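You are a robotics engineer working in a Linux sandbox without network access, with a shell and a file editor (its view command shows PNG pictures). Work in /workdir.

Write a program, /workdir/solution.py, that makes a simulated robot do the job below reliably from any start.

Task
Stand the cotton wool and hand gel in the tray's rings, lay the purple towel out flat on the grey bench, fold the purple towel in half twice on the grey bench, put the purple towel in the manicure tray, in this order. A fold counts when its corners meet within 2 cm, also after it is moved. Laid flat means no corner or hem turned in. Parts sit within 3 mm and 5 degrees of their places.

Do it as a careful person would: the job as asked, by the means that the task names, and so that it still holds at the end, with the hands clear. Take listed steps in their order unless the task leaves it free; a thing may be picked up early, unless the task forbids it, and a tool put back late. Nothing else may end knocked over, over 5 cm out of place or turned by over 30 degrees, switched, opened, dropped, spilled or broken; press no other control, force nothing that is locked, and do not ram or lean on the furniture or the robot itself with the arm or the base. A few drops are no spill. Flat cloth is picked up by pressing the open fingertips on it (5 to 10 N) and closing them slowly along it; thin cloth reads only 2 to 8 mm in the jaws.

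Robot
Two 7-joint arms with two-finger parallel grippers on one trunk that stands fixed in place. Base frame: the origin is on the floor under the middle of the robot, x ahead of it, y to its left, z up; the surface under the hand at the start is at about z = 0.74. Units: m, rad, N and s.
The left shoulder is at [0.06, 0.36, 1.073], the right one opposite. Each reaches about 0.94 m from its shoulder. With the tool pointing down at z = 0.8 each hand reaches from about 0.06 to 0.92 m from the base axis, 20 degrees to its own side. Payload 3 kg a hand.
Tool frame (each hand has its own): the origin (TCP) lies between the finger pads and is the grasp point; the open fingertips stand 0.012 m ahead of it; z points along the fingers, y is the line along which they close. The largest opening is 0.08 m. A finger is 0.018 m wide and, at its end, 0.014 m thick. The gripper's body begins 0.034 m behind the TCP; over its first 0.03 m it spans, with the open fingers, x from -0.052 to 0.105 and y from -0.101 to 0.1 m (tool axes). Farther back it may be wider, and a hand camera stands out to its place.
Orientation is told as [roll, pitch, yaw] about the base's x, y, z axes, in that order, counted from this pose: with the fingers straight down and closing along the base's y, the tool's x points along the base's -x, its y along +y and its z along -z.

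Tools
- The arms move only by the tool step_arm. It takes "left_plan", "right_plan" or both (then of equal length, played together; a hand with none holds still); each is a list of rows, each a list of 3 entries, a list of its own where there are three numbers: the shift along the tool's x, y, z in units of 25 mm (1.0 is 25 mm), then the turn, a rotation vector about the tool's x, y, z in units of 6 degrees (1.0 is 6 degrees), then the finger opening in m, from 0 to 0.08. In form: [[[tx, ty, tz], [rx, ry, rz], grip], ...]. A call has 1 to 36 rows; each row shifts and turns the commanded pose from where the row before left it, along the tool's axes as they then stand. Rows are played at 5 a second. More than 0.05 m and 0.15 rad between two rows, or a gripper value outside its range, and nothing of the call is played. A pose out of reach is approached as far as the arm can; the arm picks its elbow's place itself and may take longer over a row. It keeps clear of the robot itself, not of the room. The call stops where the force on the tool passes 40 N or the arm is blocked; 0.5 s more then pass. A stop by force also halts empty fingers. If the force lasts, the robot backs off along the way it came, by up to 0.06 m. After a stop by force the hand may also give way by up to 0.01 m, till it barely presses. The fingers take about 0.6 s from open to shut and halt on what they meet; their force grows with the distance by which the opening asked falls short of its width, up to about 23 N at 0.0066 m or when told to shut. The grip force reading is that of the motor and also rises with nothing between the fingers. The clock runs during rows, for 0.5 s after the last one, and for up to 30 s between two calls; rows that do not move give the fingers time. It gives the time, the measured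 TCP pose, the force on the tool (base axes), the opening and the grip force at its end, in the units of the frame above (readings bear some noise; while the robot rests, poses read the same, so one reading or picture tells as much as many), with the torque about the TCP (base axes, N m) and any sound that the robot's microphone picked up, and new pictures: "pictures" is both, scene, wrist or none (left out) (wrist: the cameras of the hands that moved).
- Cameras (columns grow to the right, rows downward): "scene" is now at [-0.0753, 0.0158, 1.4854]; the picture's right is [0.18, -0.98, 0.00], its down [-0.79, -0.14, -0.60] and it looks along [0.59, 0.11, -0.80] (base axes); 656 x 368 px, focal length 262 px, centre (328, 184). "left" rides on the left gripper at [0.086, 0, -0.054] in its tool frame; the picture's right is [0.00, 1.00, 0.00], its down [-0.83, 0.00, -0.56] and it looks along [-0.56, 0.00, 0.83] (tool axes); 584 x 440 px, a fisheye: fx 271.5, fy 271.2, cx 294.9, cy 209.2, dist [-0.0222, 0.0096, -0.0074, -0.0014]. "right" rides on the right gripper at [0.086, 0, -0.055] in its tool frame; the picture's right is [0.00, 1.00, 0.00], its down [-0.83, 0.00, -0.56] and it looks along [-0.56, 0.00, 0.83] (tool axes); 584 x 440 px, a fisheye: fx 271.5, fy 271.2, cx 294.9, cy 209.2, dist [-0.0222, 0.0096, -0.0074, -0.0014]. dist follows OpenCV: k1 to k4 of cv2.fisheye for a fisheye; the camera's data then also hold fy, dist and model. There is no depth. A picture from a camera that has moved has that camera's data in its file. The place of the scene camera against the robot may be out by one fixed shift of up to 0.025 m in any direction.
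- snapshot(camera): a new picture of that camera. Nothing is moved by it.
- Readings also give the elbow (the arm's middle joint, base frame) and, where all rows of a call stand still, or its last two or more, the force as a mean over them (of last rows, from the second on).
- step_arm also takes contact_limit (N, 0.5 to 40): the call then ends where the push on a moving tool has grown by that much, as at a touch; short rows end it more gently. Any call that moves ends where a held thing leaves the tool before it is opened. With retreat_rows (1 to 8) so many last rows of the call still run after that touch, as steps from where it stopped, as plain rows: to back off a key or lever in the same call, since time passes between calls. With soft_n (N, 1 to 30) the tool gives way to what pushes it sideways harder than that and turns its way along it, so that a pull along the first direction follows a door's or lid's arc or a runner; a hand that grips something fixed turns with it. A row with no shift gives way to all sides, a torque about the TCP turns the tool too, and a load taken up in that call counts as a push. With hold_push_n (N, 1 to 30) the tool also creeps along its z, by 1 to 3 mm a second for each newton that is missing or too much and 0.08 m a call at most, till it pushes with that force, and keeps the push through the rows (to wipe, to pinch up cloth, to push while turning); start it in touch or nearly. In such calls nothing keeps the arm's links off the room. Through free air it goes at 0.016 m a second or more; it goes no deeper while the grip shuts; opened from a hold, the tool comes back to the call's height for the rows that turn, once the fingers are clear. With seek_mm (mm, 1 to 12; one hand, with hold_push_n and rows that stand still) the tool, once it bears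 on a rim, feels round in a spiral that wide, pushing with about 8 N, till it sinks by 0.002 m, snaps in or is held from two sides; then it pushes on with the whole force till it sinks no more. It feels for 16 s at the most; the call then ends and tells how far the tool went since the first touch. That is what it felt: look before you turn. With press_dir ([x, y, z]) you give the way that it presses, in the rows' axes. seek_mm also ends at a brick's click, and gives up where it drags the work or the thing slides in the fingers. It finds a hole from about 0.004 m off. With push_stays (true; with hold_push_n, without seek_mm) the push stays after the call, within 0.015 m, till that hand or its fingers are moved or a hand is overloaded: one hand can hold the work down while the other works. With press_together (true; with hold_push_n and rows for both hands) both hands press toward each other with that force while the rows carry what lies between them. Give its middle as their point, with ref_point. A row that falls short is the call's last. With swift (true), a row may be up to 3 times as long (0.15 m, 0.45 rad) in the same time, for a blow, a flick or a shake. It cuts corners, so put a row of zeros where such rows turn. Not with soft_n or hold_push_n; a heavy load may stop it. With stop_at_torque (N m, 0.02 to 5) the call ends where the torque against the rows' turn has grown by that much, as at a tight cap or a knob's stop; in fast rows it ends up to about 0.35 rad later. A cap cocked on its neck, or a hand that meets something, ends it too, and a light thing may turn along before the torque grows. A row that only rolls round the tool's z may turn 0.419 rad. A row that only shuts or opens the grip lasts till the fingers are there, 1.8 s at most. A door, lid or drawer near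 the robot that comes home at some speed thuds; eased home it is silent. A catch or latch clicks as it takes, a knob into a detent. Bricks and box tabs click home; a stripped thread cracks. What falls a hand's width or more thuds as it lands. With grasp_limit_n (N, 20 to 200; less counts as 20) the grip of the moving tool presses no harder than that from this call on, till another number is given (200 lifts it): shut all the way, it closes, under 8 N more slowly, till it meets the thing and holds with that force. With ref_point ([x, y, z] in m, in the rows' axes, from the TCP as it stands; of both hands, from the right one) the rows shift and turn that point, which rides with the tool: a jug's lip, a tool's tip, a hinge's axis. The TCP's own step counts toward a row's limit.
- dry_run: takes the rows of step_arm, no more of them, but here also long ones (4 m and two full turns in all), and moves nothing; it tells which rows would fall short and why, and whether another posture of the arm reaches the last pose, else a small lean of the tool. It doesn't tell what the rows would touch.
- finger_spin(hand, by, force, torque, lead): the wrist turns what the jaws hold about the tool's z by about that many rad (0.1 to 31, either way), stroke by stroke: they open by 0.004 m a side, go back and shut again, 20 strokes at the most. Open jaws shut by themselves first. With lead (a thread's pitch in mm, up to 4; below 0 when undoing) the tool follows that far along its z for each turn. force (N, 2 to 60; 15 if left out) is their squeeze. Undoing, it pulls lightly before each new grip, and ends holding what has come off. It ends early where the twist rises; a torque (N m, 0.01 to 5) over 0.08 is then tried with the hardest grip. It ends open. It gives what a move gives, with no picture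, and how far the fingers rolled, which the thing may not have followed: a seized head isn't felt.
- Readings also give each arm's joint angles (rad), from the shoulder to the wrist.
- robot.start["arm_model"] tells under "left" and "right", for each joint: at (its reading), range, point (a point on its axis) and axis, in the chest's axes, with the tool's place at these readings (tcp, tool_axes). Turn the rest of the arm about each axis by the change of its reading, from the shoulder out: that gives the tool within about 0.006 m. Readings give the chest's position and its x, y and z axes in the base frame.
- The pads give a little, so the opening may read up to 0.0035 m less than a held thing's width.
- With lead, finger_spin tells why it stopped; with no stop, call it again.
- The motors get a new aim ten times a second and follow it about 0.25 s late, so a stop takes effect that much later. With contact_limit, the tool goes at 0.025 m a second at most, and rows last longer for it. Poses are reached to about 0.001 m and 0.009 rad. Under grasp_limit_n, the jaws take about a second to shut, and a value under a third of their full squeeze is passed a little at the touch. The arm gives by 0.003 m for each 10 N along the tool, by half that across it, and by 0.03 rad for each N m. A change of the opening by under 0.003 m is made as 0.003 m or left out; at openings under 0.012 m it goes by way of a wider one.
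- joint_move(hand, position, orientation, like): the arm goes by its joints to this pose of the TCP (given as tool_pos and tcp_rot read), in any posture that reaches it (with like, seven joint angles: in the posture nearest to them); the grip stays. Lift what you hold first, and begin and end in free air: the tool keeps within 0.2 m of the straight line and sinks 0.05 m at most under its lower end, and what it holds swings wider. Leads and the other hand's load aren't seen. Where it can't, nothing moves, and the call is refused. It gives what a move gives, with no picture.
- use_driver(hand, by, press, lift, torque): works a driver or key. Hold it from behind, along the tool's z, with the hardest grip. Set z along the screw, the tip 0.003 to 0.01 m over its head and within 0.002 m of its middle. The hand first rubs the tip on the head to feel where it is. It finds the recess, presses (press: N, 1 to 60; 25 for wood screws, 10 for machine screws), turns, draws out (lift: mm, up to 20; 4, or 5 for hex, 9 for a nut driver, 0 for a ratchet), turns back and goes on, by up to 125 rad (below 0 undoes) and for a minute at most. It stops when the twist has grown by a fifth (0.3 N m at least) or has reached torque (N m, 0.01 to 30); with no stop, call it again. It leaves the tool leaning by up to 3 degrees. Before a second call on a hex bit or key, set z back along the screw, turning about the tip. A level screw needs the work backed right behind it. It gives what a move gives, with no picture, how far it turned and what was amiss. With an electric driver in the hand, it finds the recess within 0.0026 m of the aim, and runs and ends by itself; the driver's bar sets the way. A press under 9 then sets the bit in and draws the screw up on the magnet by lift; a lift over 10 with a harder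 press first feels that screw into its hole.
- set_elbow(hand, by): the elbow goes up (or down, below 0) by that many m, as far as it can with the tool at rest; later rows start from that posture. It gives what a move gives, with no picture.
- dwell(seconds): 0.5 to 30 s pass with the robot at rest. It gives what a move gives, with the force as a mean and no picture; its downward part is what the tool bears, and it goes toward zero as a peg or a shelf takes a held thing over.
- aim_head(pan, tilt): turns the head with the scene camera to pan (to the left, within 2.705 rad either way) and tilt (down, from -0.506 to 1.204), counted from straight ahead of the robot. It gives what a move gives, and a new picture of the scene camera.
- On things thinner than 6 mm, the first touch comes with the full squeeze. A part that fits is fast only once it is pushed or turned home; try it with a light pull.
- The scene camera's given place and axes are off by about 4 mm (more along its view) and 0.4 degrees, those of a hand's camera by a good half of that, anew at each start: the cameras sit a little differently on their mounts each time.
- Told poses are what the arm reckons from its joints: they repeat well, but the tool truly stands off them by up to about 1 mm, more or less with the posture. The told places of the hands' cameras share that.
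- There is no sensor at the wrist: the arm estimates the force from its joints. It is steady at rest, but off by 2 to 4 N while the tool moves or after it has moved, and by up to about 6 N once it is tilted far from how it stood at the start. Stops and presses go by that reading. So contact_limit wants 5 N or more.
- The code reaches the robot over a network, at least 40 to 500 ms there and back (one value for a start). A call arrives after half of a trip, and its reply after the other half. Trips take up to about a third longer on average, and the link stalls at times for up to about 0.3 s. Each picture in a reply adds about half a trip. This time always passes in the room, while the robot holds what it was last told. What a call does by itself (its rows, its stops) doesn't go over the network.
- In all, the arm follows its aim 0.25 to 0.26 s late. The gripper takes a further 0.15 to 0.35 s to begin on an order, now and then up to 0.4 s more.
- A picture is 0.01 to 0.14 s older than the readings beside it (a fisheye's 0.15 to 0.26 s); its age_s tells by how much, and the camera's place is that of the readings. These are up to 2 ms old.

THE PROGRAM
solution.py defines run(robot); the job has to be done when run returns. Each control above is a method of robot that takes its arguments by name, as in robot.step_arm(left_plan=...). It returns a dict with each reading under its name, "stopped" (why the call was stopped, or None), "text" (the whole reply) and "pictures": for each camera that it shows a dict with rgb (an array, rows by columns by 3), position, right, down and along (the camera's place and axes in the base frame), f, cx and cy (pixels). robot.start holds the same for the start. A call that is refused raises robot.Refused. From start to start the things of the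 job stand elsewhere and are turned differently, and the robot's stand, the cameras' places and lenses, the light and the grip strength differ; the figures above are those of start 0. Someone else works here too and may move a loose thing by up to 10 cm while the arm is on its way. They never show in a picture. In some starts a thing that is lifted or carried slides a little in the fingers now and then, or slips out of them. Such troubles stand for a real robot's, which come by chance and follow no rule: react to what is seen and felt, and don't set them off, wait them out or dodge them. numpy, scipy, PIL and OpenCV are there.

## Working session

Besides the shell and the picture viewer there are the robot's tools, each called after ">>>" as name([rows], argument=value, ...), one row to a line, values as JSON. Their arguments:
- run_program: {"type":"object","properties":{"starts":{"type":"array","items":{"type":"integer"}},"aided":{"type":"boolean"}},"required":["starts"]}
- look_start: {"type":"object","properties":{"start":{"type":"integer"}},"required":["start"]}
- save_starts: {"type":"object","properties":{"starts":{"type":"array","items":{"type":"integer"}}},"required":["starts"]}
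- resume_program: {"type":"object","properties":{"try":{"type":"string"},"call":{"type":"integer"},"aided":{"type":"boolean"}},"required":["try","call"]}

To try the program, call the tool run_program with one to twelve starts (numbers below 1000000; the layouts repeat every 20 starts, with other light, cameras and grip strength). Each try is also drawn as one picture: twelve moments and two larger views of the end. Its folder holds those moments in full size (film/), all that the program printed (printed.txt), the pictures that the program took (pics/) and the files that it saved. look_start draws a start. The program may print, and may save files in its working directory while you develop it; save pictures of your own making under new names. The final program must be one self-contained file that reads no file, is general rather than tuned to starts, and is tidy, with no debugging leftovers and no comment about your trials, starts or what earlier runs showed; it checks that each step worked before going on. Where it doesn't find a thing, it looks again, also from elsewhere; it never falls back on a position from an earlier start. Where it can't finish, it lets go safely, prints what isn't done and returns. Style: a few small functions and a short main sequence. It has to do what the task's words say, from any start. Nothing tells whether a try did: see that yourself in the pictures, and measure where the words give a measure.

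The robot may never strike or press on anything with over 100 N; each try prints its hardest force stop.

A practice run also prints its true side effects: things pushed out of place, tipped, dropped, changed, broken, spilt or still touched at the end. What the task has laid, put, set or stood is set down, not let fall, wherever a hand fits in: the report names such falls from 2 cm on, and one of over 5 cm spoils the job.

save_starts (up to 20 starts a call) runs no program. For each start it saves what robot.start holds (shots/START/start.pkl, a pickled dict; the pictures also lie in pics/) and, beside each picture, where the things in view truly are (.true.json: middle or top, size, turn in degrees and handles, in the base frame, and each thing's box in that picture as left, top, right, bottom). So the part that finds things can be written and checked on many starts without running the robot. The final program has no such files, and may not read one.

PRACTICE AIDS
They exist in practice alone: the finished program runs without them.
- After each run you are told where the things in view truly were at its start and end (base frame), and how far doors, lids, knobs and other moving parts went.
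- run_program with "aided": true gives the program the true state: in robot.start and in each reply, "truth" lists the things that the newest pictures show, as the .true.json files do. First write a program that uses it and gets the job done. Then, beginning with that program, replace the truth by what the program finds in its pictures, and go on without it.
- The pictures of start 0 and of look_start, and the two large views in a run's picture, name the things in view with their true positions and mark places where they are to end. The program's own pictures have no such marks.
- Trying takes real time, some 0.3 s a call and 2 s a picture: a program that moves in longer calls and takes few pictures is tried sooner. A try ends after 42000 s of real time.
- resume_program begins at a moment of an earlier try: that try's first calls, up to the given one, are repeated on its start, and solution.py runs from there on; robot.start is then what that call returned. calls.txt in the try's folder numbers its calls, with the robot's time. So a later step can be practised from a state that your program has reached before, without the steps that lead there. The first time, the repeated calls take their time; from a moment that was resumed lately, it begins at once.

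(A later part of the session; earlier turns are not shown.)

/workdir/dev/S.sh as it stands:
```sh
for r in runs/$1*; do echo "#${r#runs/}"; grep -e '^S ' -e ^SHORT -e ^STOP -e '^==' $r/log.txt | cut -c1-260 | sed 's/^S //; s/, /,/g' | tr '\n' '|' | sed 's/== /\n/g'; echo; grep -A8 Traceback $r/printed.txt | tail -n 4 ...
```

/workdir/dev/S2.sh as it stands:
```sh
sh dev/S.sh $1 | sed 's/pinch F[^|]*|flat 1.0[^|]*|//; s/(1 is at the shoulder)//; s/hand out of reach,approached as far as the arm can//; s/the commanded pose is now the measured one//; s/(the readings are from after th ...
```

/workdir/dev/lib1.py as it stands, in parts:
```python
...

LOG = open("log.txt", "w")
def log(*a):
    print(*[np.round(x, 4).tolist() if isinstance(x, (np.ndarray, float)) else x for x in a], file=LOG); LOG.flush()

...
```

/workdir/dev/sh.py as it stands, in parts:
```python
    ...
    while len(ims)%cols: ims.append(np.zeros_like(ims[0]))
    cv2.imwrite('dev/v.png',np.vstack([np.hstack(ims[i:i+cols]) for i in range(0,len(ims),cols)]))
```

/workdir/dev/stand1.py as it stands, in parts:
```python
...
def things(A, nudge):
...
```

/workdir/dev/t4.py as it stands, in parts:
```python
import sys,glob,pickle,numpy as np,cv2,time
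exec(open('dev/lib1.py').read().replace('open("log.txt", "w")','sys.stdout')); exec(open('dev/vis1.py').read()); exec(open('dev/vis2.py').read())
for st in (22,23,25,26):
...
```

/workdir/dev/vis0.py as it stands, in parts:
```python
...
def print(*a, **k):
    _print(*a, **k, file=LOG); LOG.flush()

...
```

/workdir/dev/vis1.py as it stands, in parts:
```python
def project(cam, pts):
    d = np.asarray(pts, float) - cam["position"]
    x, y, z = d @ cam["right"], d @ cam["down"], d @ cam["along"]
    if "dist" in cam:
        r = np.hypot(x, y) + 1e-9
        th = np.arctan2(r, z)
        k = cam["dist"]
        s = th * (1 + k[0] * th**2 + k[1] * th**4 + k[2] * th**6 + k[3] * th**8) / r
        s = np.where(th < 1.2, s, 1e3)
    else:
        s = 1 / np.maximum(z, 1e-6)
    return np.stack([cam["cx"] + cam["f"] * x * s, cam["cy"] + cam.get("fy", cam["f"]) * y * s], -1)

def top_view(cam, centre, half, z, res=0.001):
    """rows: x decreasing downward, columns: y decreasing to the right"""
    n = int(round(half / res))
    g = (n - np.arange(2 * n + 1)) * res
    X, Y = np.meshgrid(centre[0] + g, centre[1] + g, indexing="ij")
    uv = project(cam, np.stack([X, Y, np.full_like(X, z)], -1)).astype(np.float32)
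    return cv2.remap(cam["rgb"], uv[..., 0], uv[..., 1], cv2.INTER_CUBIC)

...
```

>>> run_program(starts=[161,163,164,168,169,166,177,160,165,162], aided=true)

```text
start 161: the program ran to its end; ended at 140 s after 53 calls; force stops 0; side effects: none; picture: runs/022_start161/film.png
truly, at the start (base frame, m): manicure tray middle [0.558, 0.271, 0.75], turned -90.0 degrees; cotton wool jar middle [0.533, 0.51, 0.774], turned -100.0 degrees; hand gel bottle middle [0.43, 0.478, 0.784], turned -106.0 degrees; purple towel middle [0.51, -0.134, 0.76], its own corners [[0.564, -0.098, 0.743], [0.498, -0.03, 0.743], [0.402, -0.053, 0.745], [0.455, -0.313, 0.753]], 35% lying open; grey bench top [0.647, -0.31, 0.74], turned 90.0 degrees; manicure tray top [0.559, 0.228, 0.744], turned 90.0 degrees; yellow powder jar middle [0.611, -0.39, 0.761], turned -90.0 degrees; green lacquer bottle middle [0.676, -0.39, 0.774], turned -90.0 degrees; black powder jar middle [0.546, -0.39, 0.761], turned -90.0 degrees; red lacquer bottle middle [0.741, -0.39, 0.774], turned -90.0 degrees; beige powder jar middle [0.611, -0.455, 0.761], turned -90.0 degrees; orange lacquer bottle middle [0.676, -0.455, 0.774], turned -90.0 degrees; purple powder jar middle [0.546, -0.455, 0.761], turned -90.0 degrees; blue lacquer bottle middle [0.741, -0.455, 0.774], turned -90.0 degrees; stepped side middle [0.639, -0.519, 0.801], turned -90.0 degrees; stepped side middle [0.639, -0.571, 0.801], turned -90.0 degrees
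truly, at the end (base frame, m): manicure tray middle [0.563, 0.277, 0.75], turned -90.0 degrees; cotton wool jar middle [0.624, 0.377, 0.778], turned -100.0 degrees; hand gel bottle middle [0.503, 0.377, 0.788], turned -106.0 degrees; purple towel middle [0.635, -0.043, 0.752], its own corners [[0.742, 0.03, 0.755], [0.728, 0.023, 0.763], [0.732, 0.022, 0.743], [0.733, 0.031, 0.75]], 26% lying open; grey bench top [0.647, -0.31, 0.74], turned 90.0 degrees; manicure tray top [0.563, 0.234, 0.744], turned 90.0 degrees; red lacquer bottle middle [0.741, -0.39, 0.774], turned -90.0 degrees; green lacquer bottle middle [0.676, -0.39, 0.774], turned -90.0 degrees; yellow powder jar middle [0.611, -0.39, 0.761], turned -90.0 degrees; black powder jar middle [0.546, -0.39, 0.761], turned -90.0 degrees; blue lacquer bottle middle [0.741, -0.455, 0.774], turned -90.0 degrees

start 163: the program ran to its end; ended at 122 s after 53 calls; force stops 0; side effects: none; picture: runs/022_start163/film.png
truly, at the start (base frame, m): manicure tray middle [0.504, 0.308, 0.75], turned -96.0 degrees; cotton wool jar middle [0.5, 0.557, 0.774], turned -74.0 degrees; hand gel bottle middle [0.411, 0.505, 0.784], turned -104.0 degrees; purple towel middle [0.499, -0.025, 0.761], its own corners [[0.56, 0.004, 0.743], [0.517, 0.081, 0.743], [0.413, 0.075, 0.745], [0.415, -0.188, 0.753]], 33% lying open; grey bench top [0.647, -0.26, 0.74], turned 90.0 degrees; manicure tray top [0.5, 0.265, 0.744], turned 84.0 degrees; black powder jar middle [0.546, -0.34, 0.761], turned -90.0 degrees; yellow powder jar middle [0.611, -0.34, 0.761], turned -90.0 degrees; green lacquer bottle middle [0.676, -0.34, 0.774], turned -90.0 degrees; purple powder jar middle [0.546, -0.405,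 0.761], turned -90.0 degrees
truly, at the end (base frame, m): manicure tray middle [0.503, 0.314, 0.75], turned -96.0 degrees; cotton wool jar middle [0.574, 0.408, 0.778], turned -73.0 degrees; hand gel bottle middle [0.454, 0.42, 0.788], turned -105.0 degrees; purple towel middle [0.664, 0.005, 0.752], its own corners [[0.778, 0.064, 0.759], [0.764, 0.065, 0.764], [0.77, 0.062, 0.743], [0.77, 0.072, 0.758]], 26% lying open; grey bench top [0.647, -0.26, 0.74], turned 90.0 degrees; manicure tray top [0.498, 0.271, 0.744], turned 84.0 degrees; red lacquer bottle middle [0.741, -0.34, 0.774], turned -90.0 degrees; green lacquer bottle middle [0.676, -0.34, 0.774], turned -90.0 degrees; yellow powder jar middle [0.611, -0.34, 0.761], turned -90.0 degrees; black powder jar middle [0.546, -0.34, 0.761], turned -90.0 degrees; blue lacquer bottle middle [0.741, -0.405, 0.774], turned -90.0 degrees; orange lacquer bottle middle [0.676, -0.405, 0.774], turned -90.0 degrees

start 164: the program ran to its end; ended at 135 s after 52 calls; force stops 0; side effects: none; picture: runs/022_start164/film.png
truly, at the start (base frame, m): manicure tray middle [0.477, 0.251, 0.75], turned -93.0 degrees; cotton wool jar middle [0.539, 0.506, 0.774], turned -76.0 degrees; hand gel bottle middle [0.425, 0.469, 0.784], turned -102.0 degrees; purple towel middle [0.506, -0.052, 0.761], its own corners [[0.56, -0.017, 0.743], [0.492, 0.046, 0.743], [0.395, 0.027, 0.748], [0.457, -0.232, 0.75]], 33% lying open; grey bench top [0.647, -0.31, 0.74], turned 90.0 degrees; manicure tray top [0.475, 0.208, 0.744], turned 87.0 degrees; yellow powder jar middle [0.611, -0.39, 0.761], turned -90.0 degrees; green lacquer bottle middle [0.676, -0.39, 0.774], turned -90.0 degrees; black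 powder jar middle [0.546, -0.39, 0.761], turned -90.0 degrees; red lacquer bottle middle [0.741, -0.39, 0.774], turned -90.0 degrees; beige powder jar middle [0.611, -0.455, 0.761], turned -90.0 degrees; orange lacquer bottle middle [0.676, -0.455, 0.774], turned -90.0 degrees; purple powder jar middle [0.546, -0.455, 0.761], turned -90.0 degrees; blue lacquer bottle middle [0.741, -0.455, 0.774], turned -90.0 degrees; stepped side middle [0.639, -0.519, 0.801], turned -90.0 degrees
truly, at the end (base frame, m): manicure tray middle [0.477, 0.255, 0.75], turned -93.0 degrees; cotton wool jar middle [0.599, 0.555, 0.766], turned 143.0 degrees; hand gel bottle middle [0.424, 0.358, 0.788], turned -102.0 degrees; purple towel middle [0.653, -0.046, 0.752], its own corners [[0.762, 0.022, 0.758], [0.746, 0.019, 0.763], [0.755, 0.017, 0.743], [0.757, 0.025, 0.753]], 27% lying open; grey bench top [0.647, -0.31, 0.74], turned 90.0 degrees; manicure tray top [0.474, 0.212, 0.744], turned 87.0 degrees; red lacquer bottle middle [0.741, -0.39, 0.774], turned -90.0 degrees; green lacquer bottle middle [0.676, -0.39, 0.774], turned -90.0 degrees; yellow powder jar middle [0.611, -0.39, 0.761], turned -90.0 degrees; black powder jar middle [0.546, -0.39, 0.761], turned -90.0 degrees; blue lacquer bottle middle [0.741, -0.455, 0.774], turned -90.0 degrees

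start 168: the program ran to its end; ended at 128 s after 53 calls; force stops 0; side effects: none; picture: runs/022_start168/film.png
truly, at the start (base frame, m): manicure tray middle [0.497, 0.242, 0.75], turned -81.0 degrees; cotton wool jar middle [0.497, 0.507, 0.774], turned -90.0 degrees; hand gel bottle middle [0.431, 0.454, 0.784], turned -81.0 degrees; purple towel middle [0.455, -0.073, 0.763], its own corners [[0.521, -0.055, 0.743], [0.478, 0.027, 0.743], [0.355, 0.022, 0.745], [0.354, -0.227, 0.753]], 34% lying open; grey bench top [0.647, -0.31, 0.74], turned 90.0 degrees; manicure tray top [0.504, 0.199, 0.744], turned 99.0 degrees; green lacquer bottle middle [0.676, -0.39, 0.774], turned -90.0 degrees; red lacquer bottle middle [0.741, -0.39, 0.774], turned -90.0 degrees; yellow powder jar middle [0.611, -0.39, 0.761], turned -90.0 degrees; black powder jar middle [0.546, -0.39, 0.761], turned -90.0 degrees; orange lacquer bottle middle [0.676, -0.455, 0.774], turned -90.0 degrees; blue lacquer bottle middle [0.741, -0.455, 0.774], turned -90.0 degrees; beige powder jar middle [0.611, -0.455, 0.761], turned -90.0 degrees; purple powder jar middle [0.546, -0.455, 0.761], turned -90.0 degrees; stepped side middle [0.639, -0.519, 0.801], turned -90.0 degrees; rack nut middle [0.771, -0.52, 0.746], turned -90.0 degrees
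truly, at the end (base frame, m): manicure tray middle [0.499, 0.248, 0.75], turned -82.0 degrees; cotton wool jar middle [0.542, 0.355, 0.778], turned -91.0 degrees; hand gel bottle middle [0.424, 0.339, 0.788], turned -81.0 degrees; purple towel middle [0.65, -0.04, 0.751], its own corners [[0.763, 0.024, 0.755], [0.749, 0.019, 0.761], [0.756, 0.02, 0.743], [0.756, 0.021, 0.75]], 27% lying open; grey bench top [0.647, -0.31, 0.74], turned 90.0 degrees; manicure tray top [0.505, 0.205, 0.744], turned 98.0 degrees; red lacquer bottle middle [0.741, -0.39, 0.774], turned -90.0 degrees; green lacquer bottle middle [0.676, -0.39, 0.774], turned -90.0 degrees; yellow powder jar middle [0.611, -0.39, 0.761], turned -90.0 degrees; black powder jar middle [0.546, -0.39, 0.761], turned -90.0 degrees; blue lacquer bottle middle [0.741, -0.455, 0.774], turned -90.0 degrees

start 169: the program ran to its end; ended at 121 s after 53 calls; force stops 0; side effects: none; picture: runs/022_start169/film.png
truly, at the start (base frame, m): manicure tray middle [0.438, 0.243, 0.75], turned -93.0 degrees; cotton wool jar middle [0.508, 0.446, 0.774], turned -94.0 degrees; hand gel bottle middle [0.418, 0.471, 0.784], turned -61.0 degrees; purple towel middle [0.476, -0.068, 0.761], its own corners [[0.529, -0.029, 0.743], [0.46, 0.031, 0.743], [0.362, 0.008, 0.746], [0.431, -0.247, 0.751]], 33% lying open; grey bench top [0.647, -0.31, 0.74], turned 90.0 degrees; manicure tray top [0.436, 0.199, 0.744], turned 87.0 degrees; yellow powder jar middle [0.611, -0.39, 0.761], turned -90.0 degrees; green lacquer bottle middle [0.676, -0.39, 0.774], turned -90.0 degrees; black powder jar middle [0.546, -0.39, 0.761], turned -90.0 degrees; red lacquer bottle middle [0.741, -0.39,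 0.774], turned -90.0 degrees; beige powder jar middle [0.611, -0.455, 0.761], turned -90.0 degrees; orange lacquer bottle middle [0.676, -0.455, 0.774], turned -90.0 degrees; purple powder jar middle [0.546, -0.455, 0.761], turned -90.0 degrees; blue lacquer bottle middle [0.741, -0.455, 0.774], turned -90.0 degrees
truly, at the end (base frame, m): manicure tray middle [0.439, 0.243, 0.75], turned -93.0 degrees; cotton wool jar middle [0.505, 0.341, 0.778], turned -94.0 degrees; hand gel bottle middle [0.386, 0.348, 0.788], turned -61.0 degrees; purple towel middle [0.649, -0.051, 0.752], its own corners [[0.756, 0.007, 0.756], [0.744, 0.02, 0.764], [0.752, 0.016, 0.743], [0.748, 0.015, 0.758]], 27% lying open; grey bench top [0.647, -0.31, 0.74], turned 90.0 degrees; manicure tray top [0.437, 0.2, 0.744], turned 87.0 degrees; red lacquer bottle middle [0.741, -0.39, 0.774], turned -90.0 degrees; green lacquer bottle middle [0.676, -0.39, 0.774], turned -90.0 degrees; yellow powder jar middle [0.611, -0.39, 0.761], turned -90.0 degrees; black powder jar middle [0.546, -0.39, 0.761], turned -90.0 degrees; blue lacquer bottle middle [0.741, -0.455, 0.774], turned -90.0 degrees; orange lacquer bottle middle [0.676, -0.455, 0.774], turned -90.0 degrees

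start 166: the program ran to its end; ended at 150 s after 53 calls; force stops 0; side effects: none; picture: runs/022_start166/film.png
truly, at the start (base frame, m): manicure tray middle [0.557, 0.162, 0.75], turned -89.0 degrees; cotton wool jar middle [0.534, 0.401, 0.774], turned -88.0 degrees; hand gel bottle middle [0.409, 0.373, 0.784], turned -86.0 degrees; purple towel middle [0.527, -0.268, 0.761], its own corners [[0.584, -0.23, 0.743], [0.516, -0.168, 0.743], [0.412, -0.191, 0.761], [0.474, -0.444, 0.753]], 33% lying open; grey bench top [0.647, -0.41, 0.74], turned 90.0 degrees; manicure tray top [0.557, 0.119, 0.744], turned 91.0 degrees; black powder jar middle [0.546, -0.49, 0.761], turned -90.0 degrees; yellow powder jar middle [0.611, -0.49, 0.761], turned -90.0 degrees; purple powder jar middle [0.546, -0.555, 0.761], turned -90.0 degrees; green lacquer bottle middle [0.676, -0.49, 0.774], turned -90.0 degrees; beige powder jar middle [0.611, -0.555, 0.761], turned -90.0 degrees; orange lacquer bottle middle [0.676, -0.555, 0.774], turned -90.0 degrees; red lacquer bottle middle [0.741, -0.49, 0.774], turned -90.0 degrees
truly, at the end (base frame, m): manicure tray middle [0.574, 0.112, 0.75], turned -82.0 degrees; cotton wool jar middle [0.62, 0.221, 0.778], turned -80.0 degrees; hand gel bottle middle [0.492, 0.267, 0.784], turned -85.0 degrees; purple towel middle [0.661, -0.138, 0.753], its own corners [[0.768, -0.064, 0.751], [0.756, -0.072, 0.769], [0.75, -0.064, 0.743], [0.752, -0.06, 0.752]], 27% lying open; grey bench top [0.647, -0.41, 0.74], turned 90.0 degrees; manicure tray top [0.581, 0.069, 0.744], turned 98.0 degrees; red lacquer bottle middle [0.741, -0.49, 0.774], turned -90.0 degrees; green lacquer bottle middle [0.676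, -0.49, 0.774], turned -90.0 degrees; yellow powder jar middle [0.611, -0.49, 0.761], turned -90.0 degrees; black powder jar middle [0.546, -0.49, 0.761], turned -90.0 degrees

start 177: the program ran to its end; ended at 153 s after 53 calls; force stops 1, the hardest at 44 N; side effects: none; picture: runs/022_start177/film.png
truly, at the start (base frame, m): manicure tray middle [0.476, 0.2, 0.75], turned 90.0 degrees; cotton wool jar middle [0.506, 0.421, 0.774], turned -83.0 degrees; hand gel bottle middle [0.409, 0.426, 0.784], turned -74.0 degrees; purple towel middle [0.472, -0.139, 0.763], its own corners [[0.535, -0.122, 0.743], [0.491, -0.036, 0.743], [0.377, -0.043, 0.744], [0.372, -0.295, 0.753]], 34% lying open; grey bench top [0.647, -0.36, 0.74], turned 90.0 degrees; manicure tray top [0.477, 0.244, 0.744], turned -90.0 degrees; green lacquer bottle middle [0.676, -0.44, 0.774], turned -90.0 degrees; yellow powder jar middle [0.611, -0.44, 0.761], turned -90.0 degrees; red lacquer bottle middle [0.741, -0.44, 0.774], turned -90.0 degrees; black powder jar middle [0.546, -0.44, 0.761], turned -90.0 degrees; orange lacquer bottle middle [0.676, -0.505, 0.774], turned -90.0 degrees; beige powder jar middle [0.611, -0.505, 0.761], turned -90.0 degrees; blue lacquer bottle middle [0.741, -0.505, 0.774], turned -90.0 degrees; purple powder jar middle [0.546, -0.505, 0.761], turned -90.0 degrees; stepped side middle [0.639, -0.569, 0.801], turned -90.0 degrees
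truly, at the end (base frame, m): manicure tray middle [0.481, 0.199, 0.75], turned 90.0 degrees; cotton wool jar middle [0.422, 0.098, 0.778], turned -77.0 degrees; hand gel bottle middle [0.542, 0.1, 0.788], turned -73.0 degrees; purple towel middle [0.666, -0.092, 0.753], its own corners [[0.777, -0.023, 0.752], [0.766, -0.03, 0.771], [0.76, -0.028, 0.743], [0.764, -0.024, 0.749]], 27% lying open; grey bench top [0.647, -0.36, 0.74], turned 90.0 degrees; manicure tray top [0.48, 0.242, 0.744], turned -90.0 degrees; red lacquer bottle middle [0.741, -0.44, 0.774], turned -90.0 degrees; green lacquer bottle middle [0.676, -0.44, 0.774], turned -90.0 degrees; yellow powder jar middle [0.611, -0.44, 0.761], turned -90.0 degrees; black powder jar middle [0.546, -0.44, 0.761], turned -90.0 degrees; blue lacquer bottle middle [0.741, -0.505, 0.774], turned -90.0 degrees

start 160: the program ran to its end; ended at 114 s after 51 calls; force stops 1, the hardest at 41 N; side effects: none; picture: runs/022_start160/film.png
truly, at the start (base frame, m): manicure tray middle [0.489, 0.246, 0.75], turned -5.0 degrees; cotton wool jar middle [0.528, 0.495, 0.774], turned -118.0 degrees; hand gel bottle middle [0.429, 0.487, 0.784], turned -101.0 degrees; purple towel middle [0.497, -0.038, 0.761], its own corners [[0.565, -0.018, 0.743], [0.523, 0.059, 0.743], [0.428, 0.069, 0.744], [0.375, -0.159, 0.754]], 31% lying open; grey bench top [0.647, -0.31, 0.74], turned 90.0 degrees; manicure tray top [0.532, 0.242, 0.744], turned 175.0 degrees; yellow powder jar middle [0.611, -0.39, 0.761], turned -90.0 degrees; black powder jar middle [0.546, -0.39, 0.761], turned -90.0 degrees; green lacquer bottle middle [0.676, -0.39, 0.774], turned -90.0 degrees; red lacquer bottle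 middle [0.741, -0.39, 0.774], turned -90.0 degrees; beige powder jar middle [0.611, -0.455, 0.761], turned -90.0 degrees; purple powder jar middle [0.546, -0.455, 0.761], turned -90.0 degrees; orange lacquer bottle middle [0.676, -0.455, 0.774], turned -90.0 degrees; blue lacquer bottle middle [0.741, -0.455, 0.774], turned -90.0 degrees
truly, at the end (base frame, m): manicure tray middle [0.489, 0.246, 0.75], turned -5.0 degrees; cotton wool jar middle [0.537, 0.547, 0.774], turned -121.0 degrees; hand gel bottle middle [0.384, 0.197, 0.788], turned -102.0 degrees; purple towel middle [0.652, -0.041, 0.752], its own corners [[0.761, 0.023, 0.761], [0.748, 0.024, 0.765], [0.755, 0.022, 0.743], [0.757, 0.028, 0.755]], 27% lying open; grey bench top [0.647, -0.31, 0.74], turned 90.0 degrees; manicure tray top [0.532, 0.243, 0.744], turned 175.0 degrees; red lacquer bottle middle [0.741, -0.39, 0.774], turned -90.0 degrees; green lacquer bottle middle [0.676, -0.39, 0.774], turned -90.0 degrees; yellow powder jar middle [0.611, -0.39, 0.761], turned -90.0 degrees; black powder jar middle [0.546, -0.39, 0.761], turned -90.0 degrees

start 165: the program ran to its end; ended at 149 s after 52 calls; force stops 0; side effects: none; picture: runs/022_start165/film.png
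truly, at the start (base frame, m): manicure tray middle [0.454, 0.253, 0.75], turned -174.0 degrees; cotton wool jar middle [0.509, 0.51, 0.774], turned -90.0 degrees; hand gel bottle middle [0.419, 0.483, 0.784], turned -100.0 degrees; purple towel middle [0.456, -0.128, 0.76], its own corners [[0.514, -0.091, 0.743], [0.459, -0.02, 0.743], [0.356, -0.043, 0.744], [0.396, -0.303, 0.752]], 34% lying open; grey bench top [0.647, -0.31, 0.74], turned 90.0 degrees; manicure tray top [0.41, 0.248, 0.744], turned 6.0 degrees; yellow powder jar middle [0.611, -0.39, 0.761], turned -90.0 degrees; black powder jar middle [0.546, -0.39, 0.761], turned -90.0 degrees; green lacquer bottle middle [0.676, -0.39, 0.774], turned -90.0 degrees; red lacquer bottle middle [0.741, -0.39, 0.774], turned -90.0 degrees; beige powder jar middle [0.611, -0.455, 0.761], turned -90.0 degrees; purple powder jar middle [0.546, -0.455, 0.761], turned -90.0 degrees; orange lacquer bottle middle [0.676, -0.455, 0.774], turned -90.0 degrees; blue lacquer bottle middle [0.741, -0.455, 0.774], turned -90.0 degrees
truly, at the end (base frame, m): manicure tray middle [0.454, 0.255, 0.75], turned -173.0 degrees; cotton wool jar middle [0.51, 0.595, 0.774], turned -106.0 degrees; hand gel bottle middle [0.547, 0.326, 0.788], turned -97.0 degrees; purple towel middle [0.671, -0.038, 0.752], its own corners [[0.777, 0.03, 0.759], [0.771, 0.027, 0.764], [0.776, 0.023, 0.743], [0.778, 0.03, 0.753]], 27% lying open; grey bench top [0.647, -0.31, 0.74], turned 90.0 degrees; manicure tray top [0.411, 0.25, 0.744], turned 7.0 degrees; red lacquer bottle middle [0.741, -0.39, 0.774], turned -90.0 degrees; green lacquer bottle middle [0.676, -0.39, 0.774], turned -90.0 degrees; yellow powder jar middle [0.611, -0.39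, 0.761], turned -90.0 degrees; black powder jar middle [0.546, -0.39, 0.761], turned -90.0 degrees

start 162: the program ran to its end; ended at 135 s after 51 calls; force stops 0; side effects: none; picture: runs/022_start162/film.png
truly, at the start (base frame, m): manicure tray middle [0.559, 0.149, 0.75], turned -6.0 degrees; cotton wool jar middle [0.524, 0.376, 0.774], turned -89.0 degrees; hand gel bottle middle [0.403, 0.398, 0.784], turned -96.0 degrees; purple towel middle [0.475, -0.217, 0.762], its own corners [[0.537, -0.193, 0.743], [0.488, -0.113, 0.743], [0.378, -0.127, 0.752], [0.401, -0.388, 0.753]], 33% lying open; grey bench top [0.647, -0.41, 0.74], turned 90.0 degrees; manicure tray top [0.602, 0.144, 0.744], turned 174.0 degrees; black powder jar middle [0.546, -0.49, 0.761], turned -90.0 degrees; yellow powder jar middle [0.611, -0.49, 0.761], turned -90.0 degrees; green lacquer bottle middle [0.676, -0.49, 0.774], turned -90.0 degrees; purple powder jar middle [0.546, -0.555, 0.761], turned -90.0 degrees; beige powder jar middle [0.611, -0.555, 0.761], turned -90.0 degrees; red lacquer bottle middle [0.741, -0.49, 0.774], turned -90.0 degrees; orange lacquer bottle middle [0.676, -0.555, 0.774], turned -90.0 degrees; stepped side middle [0.639, -0.619, 0.801], turned -90.0 degrees; blue lacquer bottle middle [0.741, -0.555, 0.774], turned -90.0 degrees; slotted block middle [0.639, -0.645, 0.748], turned -90.0 degrees
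truly, at the end (base frame, m): manicure tray middle [0.559, 0.149, 0.75], turned -6.0 degrees; cotton wool jar middle [0.522, 0.375, 0.774], turned -90.0 degrees; hand gel bottle middle [0.36, 0.335, 0.756], turned 88.0 degrees; purple towel middle [0.658, -0.143, 0.752], its own corners [[0.766, -0.076, 0.759], [0.758, -0.078, 0.764], [0.756, -0.079, 0.743], [0.758, -0.077, 0.752]], 26% lying open; grey bench top [0.647, -0.41, 0.74], turned 90.0 degrees; manicure tray top [0.602, 0.144, 0.744], turned 174.0 degrees; red lacquer bottle middle [0.741, -0.49, 0.774], turned -90.0 degrees; green lacquer bottle middle [0.676, -0.49, 0.774], turned -90.0 degrees; yellow powder jar middle [0.611, -0.49, 0.761], turned -90.0 degrees; black powder jar middle [0.546, -0.49, 0.761], turned -90.0 degrees; blue lacquer bottle middle [0.741, -0.555, 0.774], turned -90.0 degrees
```

```bash
cd /workdir; sh dev/S2.sh 022 420; for d in runs/022*; do echo $d; grep "^J\|STOP\|SHORT" $d/log.txt | sed 's/^J //; s/, /,/g' | cut -c1-190 | tr '\n' '|'; echo; done | head -8
```

```text
#022_start160
STOP stopped in row 3 (left hand): the force on the tool changed by as much as was asked; the commanded pose now li|STOP stopped in row 3 (left hand): the force on the tool passed its limit at 41 N |
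fold1|(0.042,0.769,0,0)|pinch F [6,4] o [6.0,6.0] [6.0,4.8] dt 3.6|o [4.7,4.6] drag [[-1,-3],[0,1]]|fold1 far [2,2,20] near [8,3,5] top 25|
fold2|F 3 3 o 11.4 z 23 3|o 10.8 drag [-1,0] tilt 0.01|brushed a 2 6 -7 c -6 -1 -2 z 3 15 21 25 MAX 13|
#022_start161
STOP stopped in row 4 (left hand): the force on the tool changed by as much as was asked; the commanded pose now li|STOP stopped in row 4 (left hand): the force on the tool changed by as much as was asked; the commanded pose now li|
fold1|(0.038,0.766,0,0)|pinch F [4,6] o [4.3,4.6] [4.3,4.6] dt 4.1|o [4.3,4.5] drag [[0,-9],[0,2]]|fold1 far [1,3,19] near [6,7,12] top 26|
fold2|F 10 4 o 8.5 z 35 16|o 7.8 drag [-3,3] tilt 0.01|brushed a 1 10 -4 c -9 -8 -1 z 3 10 15 23 MAX 15|
#022_start162
STOP stopped in row 5 (left hand): the held thing left the tool; |STOP stopped in row 9 (left hand): the held thing left the tool; the commanded pose is now the measured one|pinch F [4,6] o [4.1,4.1] [4.1,4.1] dt 3.6|flat 0.99 [323.0,330.0,764.0,758.0] [5.0,4.0,3.0,13.0]|
fold1|(0.042,0.766,0,0)|pinch F [7,4] o [7.2,7.0] [7.0,6.7] dt 3.6|o [4.1,6.4] drag [[0,-1],[0,2]]|fold1 far [3,-3,18] near [9,3,6] top 26|
fold2|F 9 4 o 10.7 z 24 3|o 10.4 drag [0,0] tilt 0.01|brushed a 2 10 2 c -2 -3 -1 z 3 12 19 24 MAX 10|
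#022_start163
STOP stopped in row 4 (left hand): the force on the tool changed by as much as was asked; the commanded pose now li|STOP stopped in row 4 (left hand): the force on the tool changed by as much as was asked; the commanded pose now li|
fold1|(0.042,0.766,0,0)|pinch F [3,3] o [6.3,4.8] [6.3,4.8] dt 3.2|o [5.9,4.3] drag [[-1,-5],[0,-2]]|fold1 far [0,6,20] near [7,3,5] top 25|
fold2|F 7 3 o 10.6 z 31 3|o 10.2 drag [-1,0] tilt 0.01|brushed a 0 8 -6 c -10 -2 -3 z 3 18 19 24 MAX 14|
#022_start164
STOP stopped in row 3 (left hand): the force on the tool changed by as much as was asked; the commanded pose now li|STOP stopped in row 4 (left hand): the force on the tool changed by as much as was asked; the commanded pose now li|
fold1|(0.038,0.769,0,0.002)|pinch F [4,4] o [4.4,4.4] [4.4,4.4] dt 3.7|o [4.4,4.4] drag [[0,-4],[-1,1]]|fold1 far [2,2,20] near [6,5,12] top 26|
fold2|F 4 4 o 8.0 z 32 3|o 7.6 drag [-1,0] tilt 0.00|brushed a 2 7 -9 c -8 -5 -2 z 3 13 18 23 MAX 16|
#022_start165
STOP stopped in row 4 (left hand): the force on the tool changed by as much as was asked; the commanded pose now li|
fold1|(0.038,0.769,0,0)|pinch F [4,5] o [4.2,4.2] [4.2,4.2] dt 3.9|o [3.8,4.2] drag [[1,0],[0,0]]|fold1 far [2,2,18] near [8,3,5] top 28|
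fold2|F 7 4 o 8.7 z 30 3|o 7.6 drag [-2,0] tilt 0.00|brushed a 2 1 -5 c -7 -7 -4 z 3 13 19 24 MAX 7|
#022_start166
STOP stopped in row 4 (left hand): the force on the tool changed by as much as was asked; the commanded pose now li|STOP stopped in row 2 (left hand): the force on the tool changed by as much as was asked; the commanded pose now li|
fold1|(0.042,0.766,0.003,0)|pinch F [4,3] o [5.3,4.6] [4.9,4.6] dt 3.7|o [4.2,4.6] drag [[11,4],[1,3]]|fold1 far [4,-1,18] near [10,7,4] top 26|
fold2|F 6 5 o 8.8 z 48 3|o 8.4 drag [-5,2] tilt 0.01|brushed a 2 18 5 c -4 1 8 z 3 12 11 29 MAX 18|
#022_start168
STOP stopped in row 4 (left hand): the force on the tool changed by as much as was asked; the commanded pose now li|STOP stopped in row 4 (left hand): the force on the tool changed by as much as was asked; the commanded pose now li|
fold1|(0.042,0.769,0.002,0)|pinch F [3,7] o [4.3,4.7] [4.3,4.7] dt 3.4|o [4.3,4.7] drag [[-1,-8],[0,2]]|fold1 far [0,-4,19] near [7,6,15] top 26|
fold2|F 4 3 o 7.0 z 35 3|o 7.0 drag [0,0] tilt 0.00|brushed a 0 7 -7 c -1 -4 1 z 3 10 15 21 MAX 14|
#022_start169
STOP stopped in row 4 (left hand): the force on the tool changed by as much as was asked; the commanded pose now li|STOP stopped in row 3 (left hand): the force on the tool changed by as much as was asked; the commanded pose now li|pinch F [9,4] o [2.8,5.3] [2.8,5.3] dt 3.2|flat 0.99 [322.0,320.0,753.0,756.0] [4.0,4.0,3.0,6.0]|
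fold1|(0.038,0.766,0,0)|pinch F [5,5] o [7.6,4.5] [7.6,4.5] dt 3.1|o [3.1,4.5] drag [[4,1],[1,-1]]|fold1 far [-4,-4,19] near [9,-8,6] top 22|
fold2|F 4 5 o 8.1 z 32 3|o 7.3 drag [-1,1] tilt 0.01|brushed a -4 4 -8 c 1 9 -4 z 3 18 16 24 MAX 17|
#022_start177
STOP stopped in row 18 (left hand): the held thing left the tool; |STOP stopped in row 2 (left hand): the force on the tool passed its limit at 44 N |STOP stopped in row 4 (left hand): the force on the tool changed by as much as was asked; the commanded pose now li|
fold1|(0.038,0.769,0,0.003)|pinch F [6,6] o [4.9,4.1] [4.9,4.1] dt 3.5|o [4.9,4.1] drag [[-1,-7],[-2,5]]|fold1 far [4,-1,19] near [10,8,15] top 26|
fold2|F 7 5 o 7.3 z 47 3|o 6.7 drag [0,-1] tilt 0.01|brushed a 4 17 6 c -4 -5 2 z 3 9 12 31 MAX 17|
runs/022_start160
jar [-2.5,-1.2] 1.1|held o 51.9 err [0.2,-0.4,-0.1]|jar2 [-1.6,-2.2] 1.0|bias -0.7|big [-0.3,5.1] 4.0|STOP stopped in row 3 (left hand): the force on the tool changed by as much as was asked; the commanded pose now li|STOP stopped in row 3 (left hand): the force on the tool passed its limit at 41 N (the readings are from after the |held o 47.3 err [4.2,2.4,17.7]|carried 537 547 774 tilt 0 o 0.0|err [-0.4,-0.6,-0.0] foot [0.2,-0.0,3.6] F [-0.1,-1.1,2.2] T [0.25,0.06,0.31] 537 547 774 tilt 0|end 537 547 774 tilt 0 tray 489 246 750 tilt 0|small [-1.2,-0.9] 3.9|gel [-2.0,-1.0] 4.2|held o 31.8 err [0.1,0.2,-0.2]|carried 384 197 815 tilt 0 o 31.8|err [0.0,0.4,0.3] foot [-0.1,-0.1,4.0] F [0.5,-1.3,5.7] T [0.06,0.17,0.12] 384 197 788 tilt 0|end 384 197 788 tilt 0 tray 489 246 750 tilt 0|
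runs/022_start161
jar [-1.2,-2.8] 1.1|held o 51.2 err [0.1,-1.0,0.3]|jar2 [-0.2,-5.5] 1.0|bias -1.9|big [2.7,1.6] 4.5|held o 51.4 err [-0.0,0.0,0.4]|carried 620 376 806 tilt 1 o 51.4|STOP stopped in row 4 (left hand): the force on the tool changed by as much as was asked; the commanded pose now li|err [0.2,-0.0,0.8] foot [0.6,-0.3,17.9] F [-0.3,-0.6,0.3] T [0.22,0.13,-0.06] 621 375 792 tilt 0|seek 7s [4.0,-1.1,3.7] stopped in row 3 (left hand): it sank and bears again,or is held from two sides; the commanded pose is now the measured one 624 375 778 tilt 0|end 624 375 778 tilt 0 tray 564 275 750 tilt 0|small [4.1,5.7] 3.6|gel [-1.4,-3.5] 4.0|held o 32.1 err [-0.0,-0.0,-0.6]|carried 505 379 816 tilt 0 o 32.1|STOP stopped in row 4 (left hand): the force on the tool changed by as much as was asked; the commanded pose now li|err [0.2,-0.2,0.4] foot [-0.1,0.1,17.7] F [0.2,-0.2,-0.9] T [0.02,0.31,0.02] 505 380 802 tilt 0|seek 7s [-3.0,-2.8,3.7] stopped in row 3 (left hand): it sank and bears again,or is held from two sides; the commanded pose is now the measured one 503 377 788 tilt 0|end 503 377 788 tilt 0 tray 563 277 750 tilt 0|
runs/022_start162
jar [0.5,-0.7] 1.0|held o 51.6 err [0.1,-0.5,-0.3]|jar2 [0.6,-2.2] 1.1|bias -1.0|big [4.2,5.5] 4.0|held o 51.6 err [-0.3,-0.2,-0.2]|STOP stopped in row 5 (left hand): the held thing left the tool; the commanded pose is now the measured one|carried 522 375 774 tilt 0 o 16.2|err [-0.6,0.9,-0.1] foot [-0.0,-0.4,3.0] F [-1.2,0.1,-0.9] T [-0.09,-0.03,0.11] 522 375 774 tilt 0|end 522 375 774 tilt 0 tray 559 149 750 tilt 0|small [3.3,-0.5] 3.5|gel [1.0,-1.6] 4.0|held o 31.6 err [0.0,-0.2,0.3]|STOP stopped in row 9 (left hand): the held thing left the tool; the commanded pose is now the measured one|carried 360 337 756 tilt 90 o 0.0|err [1.0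,-1.3,0.2] foot [0.3,0.6,3.8] F [-0.7,0.2,-0.4] T [-0.04,0.02,0.28] 360 335 756 tilt 91|end 360 335 756 tilt 91 tray 559 149 750 tilt 0|
runs/022_start163
jar [4.9,1.6] 1.0|held o 51.8 err [-0.5,-0.3,0.3]|jar2 [5.5,1.3] 1.0|bias -0.5|big [8.5,5.9] 5.0|held o 51.7 err [-0.4,-0.0,0.3]|carried 575 405 805 tilt 0 o 51.7|STOP stopped in row 4 (left hand): the force on the tool changed by as much as was asked; the commanded pose now li|err [-0.4,0.5,0.7] foot [0.1,0.3,17.9] F [0.5,0.2,1.4] T [-0.1,0.02,0.0] 575 406 792 tilt 0|seek 4s [0.2,-2.6,3.8] stopped in row 3 (left hand): it sank and bears again,or is held from two sides; the commanded pose is now the measured one 575 403 778 tilt 0|end 575 403 778 tilt 0 tray 505 309 750 tilt 0|small [4.9,7.5] 4.3|gel [5.0,2.0] 4.0|held o 32.1 err [-0.3,0.1,-0.3]|carried 458 419 816 tilt 0 o 32.1|STOP stopped in row 4 (left hand): the force on the tool changed by as much as was asked; the commanded pose now li|err [-0.7,0.7,0.5] foot [0.6,0.1,17.8] F [-1.9,0.0,1.1] T [-0.07,-0.15,0.06] 458 420 802 tilt 0|seek 8s [-3.5,0.0,3.9] stopped in row 3 (left hand): it sank and bears again,or is held from two sides; the commanded pose is now the measured one 454 420 788 tilt 0|end 454 420 788 tilt 0 tray 503 314 750 tilt 0|
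```

```bash
cd /workdir
cat > dev/J.sh <<'E'
for d in runs/$1*; do echo $d; grep "^J\|STOP\|SHORT" $d/log.txt | sed 's/^J //; s/, /,/g; s/stopped in//; s/; the commanded.*//; s/the force on the tool changed by as much as was asked/touch/; s/(left hand)://; s/it sank and bears again,or is held from two sides/sank/; s/ tilt 0//g; s/ F \[.*\] T \[[^]]*\]//; s/held o \([0-9.]*\) err.*/o\1/; s/err \[[^]]*\] foot/foot/' | cut -c1-120 | tr '\n' '|'; echo; done
E
sh dev/J.sh 022_start16[45689]; sh dev/J.sh 022_start177; cat runs/022_start162/calls.txt | head -24 | cut -c1-150
```

```text
runs/022_start164
jar [-1.0,0.2] 1.1|o51.6|jar2 [-1.2,0.9] 1.1|bias 0.9|big [2.7,2.6] 4.4|STOP  row 3  touch|o0.0|carried 599 555 766 tilt 90 o 0.0|foot [0.0,-1.1,4.0] 599 555 766 tilt 90|end 599 555 766 tilt 90 tray 477 251 750|small [-0.7,4.3] 3.8|gel [-0.6,0.2] 4.3|o32.0|carried 424 362 816 o 32.0|STOP  row 4  touch|foot [0.9,-0.2,17.8] 425 361 802|seek 8s [-1.2,-3.3,3.7]  row 3  sank|end 424 358 788 tray 477 255 750|
runs/022_start165
jar [-0.4,-1.6] 1.1|o52.1|jar2 [-0.3,-3.6] 1.0|bias -1.4|big [-0.9,0.5] 4.5|o0.0|carried 510 595 774 o 0.0|foot [0.4,0.6,3.7] 510 595 774|end 510 595 774 tray 454 253 750|small [-1.1,5.4] 3.8|gel [-1.3,-2.1] 4.4|o31.2|carried 548 329 815 o 30.8|STOP  row 4  touch|foot [0.0,0.2,17.7] 548 329 802|seek 7s [-0.4,-3.2,3.6]  row 3  sank|end 547 326 788 tray 454 255 750|
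runs/022_start166
jar [1.1,0.3] 1.0|o51.4|jar2 [1.7,0.5] 1.1|bias -0.3|big [4.3,2.5] 4.9|o51.4|carried 618 267 805 tilt 1 o 51.4|STOP  row 4  touch|foot [-0.2,-0.8,18.1] 618 267 792|seek 5s [-2.0,-2.6,4.1]  row 3  sank|end 616 265 778 tray 557 163 750|small [0.5,4.2] 4.1|gel [1.4,-0.3] 4.0|o31.8|carried 489 270 786 tilt 9 o 19.9|STOP  row 2  touch|foot [1.1,0.5,33.2] 489 270 786 tilt 8|seek 17s [0.9,1.2,32.6] None 493 267 784 tilt 1|end 492 267 784 tray 574 112 750|
runs/022_start168
jar [0.0,-0.5] 1.1|o51.9|jar2 [0.5,-1.3] 1.0|bias -1.1|big [4.8,2.8] 4.0|o51.9|carried 544 356 806 o 51.9|STOP  row 4  touch|foot [0.1,-0.3,18.0] 544 355 792|seek 7s [-2.7,-3.5,4.1]  row 3  sank|end 541 352 778 tray 498 245 750|small [1.8,4.1] 3.2|gel [0.6,-1.4] 3.9|o31.6|carried 425 338 816 tilt 1 o 31.6|STOP  row 4  touch|foot [0.6,-0.3,17.6] 426 338 802 tilt 1|seek 8s [-3.6,-0.4,3.9]  row 3  sank|end 424 339 788 tray 499 248 750|
runs/022_start169
jar [-0.7,0.3] 1.1|o51.5|jar2 [-1.0,-0.2] 1.2|bias -0.6|big [2.8,2.6] 4.7|o51.5|carried 506 343 806 o 51.5|STOP  row 4  touch|foot [-0.2,0.0,18.0] 505 343 792|seek 5s [-0.7,-3.2,4.1]  row 3  sank|end 505 341 778 tray 439 243 750|small [0.3,3.0] 3.9|gel [-1.8,-0.6] 4.1|o31.9|carried 387 351 815 tilt 1 o 31.9|STOP  row 3  touch|foot [0.2,-0.6,17.9] 387 350 802|seek 5s [-1.2,-2.3,3.9]  row 3  sank|end 386 348 788 tray 439 243 750|
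runs/022_start177
jar [-2.5,-0.5] 1.0|o51.3|jar2 [-2.8,0.6] 1.0|bias 0.6|big [-4.0,1.3] 3.8|o51.3|STOP  row 18  the held thing left the tool|carried 415 88 785 tilt 39 o 41.3|STOP  row 2  the force on the tool passed its limit at 44 N (the readings are from after the |foot [3.9,-0.6,35.7] 417 100 778 tilt 1|seek 18s [5.8,-0.4,23.0] None 423 97 778|end 423 97 778 tray 481 197 750|small [5.7,0.1] 3.5|gel [-2.2,-1.1] 3.7|o30.0|carried 543 103 815 tilt 1 o 30.0|STOP  row 4  touch|foot [0.4,-0.7,17.9] 543 101 802|seek 5s [-1.2,-2.0,4.2]  row 3  sank|end 542 100 788 tray 481 199 750|
1 2.7 s step_arm
2 5.2 s step_arm
3 7.0 s step_arm
4 9.6 s step_arm
5 11.7 s step_arm
6 13.7 s step_arm
7 15.8 s step_arm
8 18.0 s step_arm
9 19.8 s step_arm
10 21.0 s step_arm
11 23.5 s step_arm
12 25.6 s step_arm
13 27.4 s step_arm
14 32.5 s step_arm
15 34.4 s step_arm
16 36.4 s step_arm
17 38.2 s step_arm
18 40.4 s step_arm
19 43.2 s step_arm
20 45.0 s step_arm
21 48.3 s step_arm
22 50.4 s step_arm
23 52.9 s step_arm
24 59.3 s step_arm
```

```bash
cd /workdir && cat > dev/t5.py <<'E'
import sys,glob,pickle,numpy as np,cv2,time
exec(open('dev/lib1.py').read().replace('open("log.txt", "w")','sys.stdout')); exec(open('dev/vis1.py').read()); exec(open('dev/vis2.py').read())
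ims=[]
for st in (161,163,168,177):
    S=pickle.load(open(f'runs/022_start{st}/things.pkl','rb')); row=[]
    if st==161: print([s[0] for s in S])
    for tag,z in (('jar',.808),('gel',.828),('big',.758),('small',.758)):
        s=[s for s in S if s[0]==tag][0]; cam=s[1]['left']
        im=top_view(cam,cam['position'],0.042,z,0.00025).astype(np.float32)
        row.append(np.clip(255*im/np.percentile(im,95)*0.85,0,255).astype(np.uint8)[:,:,::-1])
    ims.append(np.hstack(row))
cv2.imwrite('dev/v.png',np.vstack(ims))
E
python3 dev/t5.py
```

```text
['overview', 'jar', 'hover', 'held', 'jar2', 'big', 'hover', 'held', 'carried', 'lowered', 'stood', 'small', 'gel', 'hover', 'held', 'carried', 'lowered', 'stood']
```

View /workdir/dev/v.png

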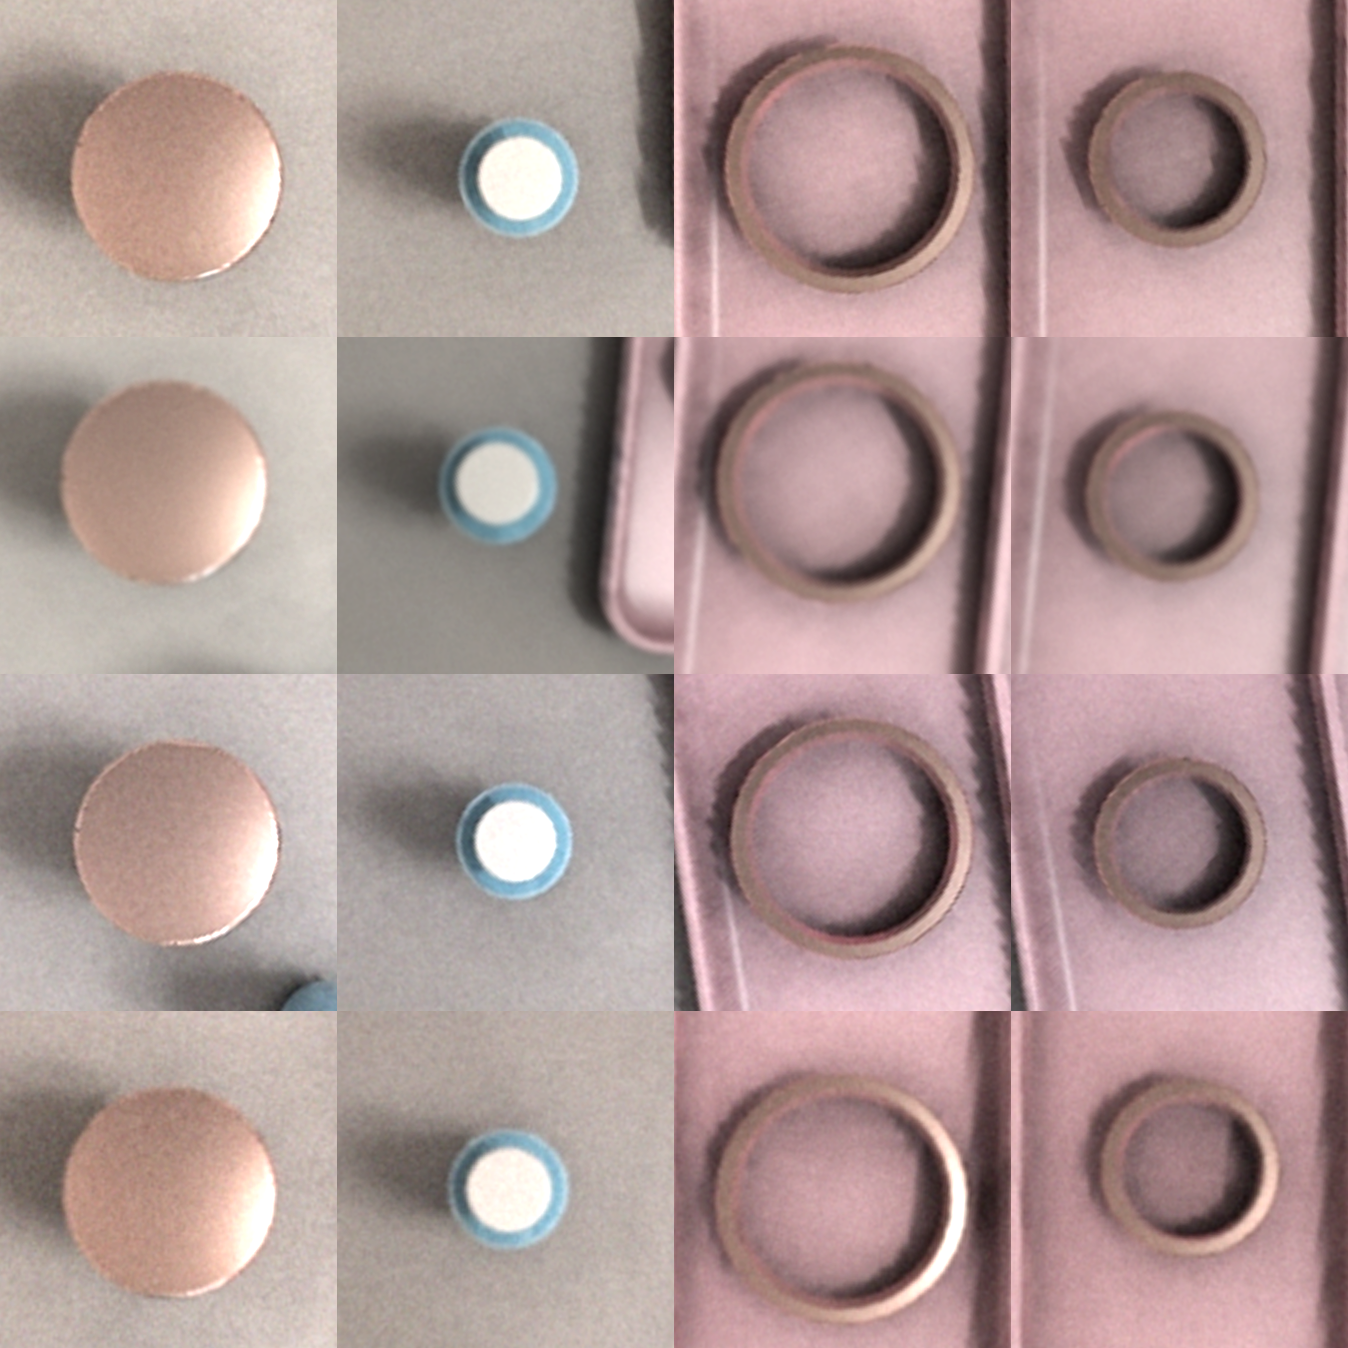

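```bash
cd /workdir && cat > dev/t5.py <<'E'
import sys,glob,pickle,numpy as np,cv2,time
exec(open('dev/lib1.py').read().replace('open("log.txt", "w")','sys.stdout')); exec(open('dev/vis1.py').read()); exec(open('dev/vis2.py').read())
ims=[]
for tag,z in (('jar',.808),('big',.758),('small',.758)):
    row=[]
    for st in (160,161,162,163,164,165,166,168,169,177):
        S=pickle.load(open(f'runs/022_start{st}/things.pkl','rb'))
        s=[s for s in S if s[0]==tag][0]; cam=s[1]['left']
        im=np.log(cv2.GaussianBlur(top_view(cam,cam['position'],0.04,z,0.0005).astype(np.float32),(0,0),1)+5)
        c=im[...,1]-im[...,2] if tag!='jar' else im[...,0]-im[...,1]; c-=np.median(c[:10])
        row.append(np.clip(80+c*600,0,255).astype(np.uint8))
    ims.append(np.hstack(row))
cv2.imwrite('dev/v.png',np.vstack(ims))
E
python3 dev/t5.py
```

```text
(no output)
```

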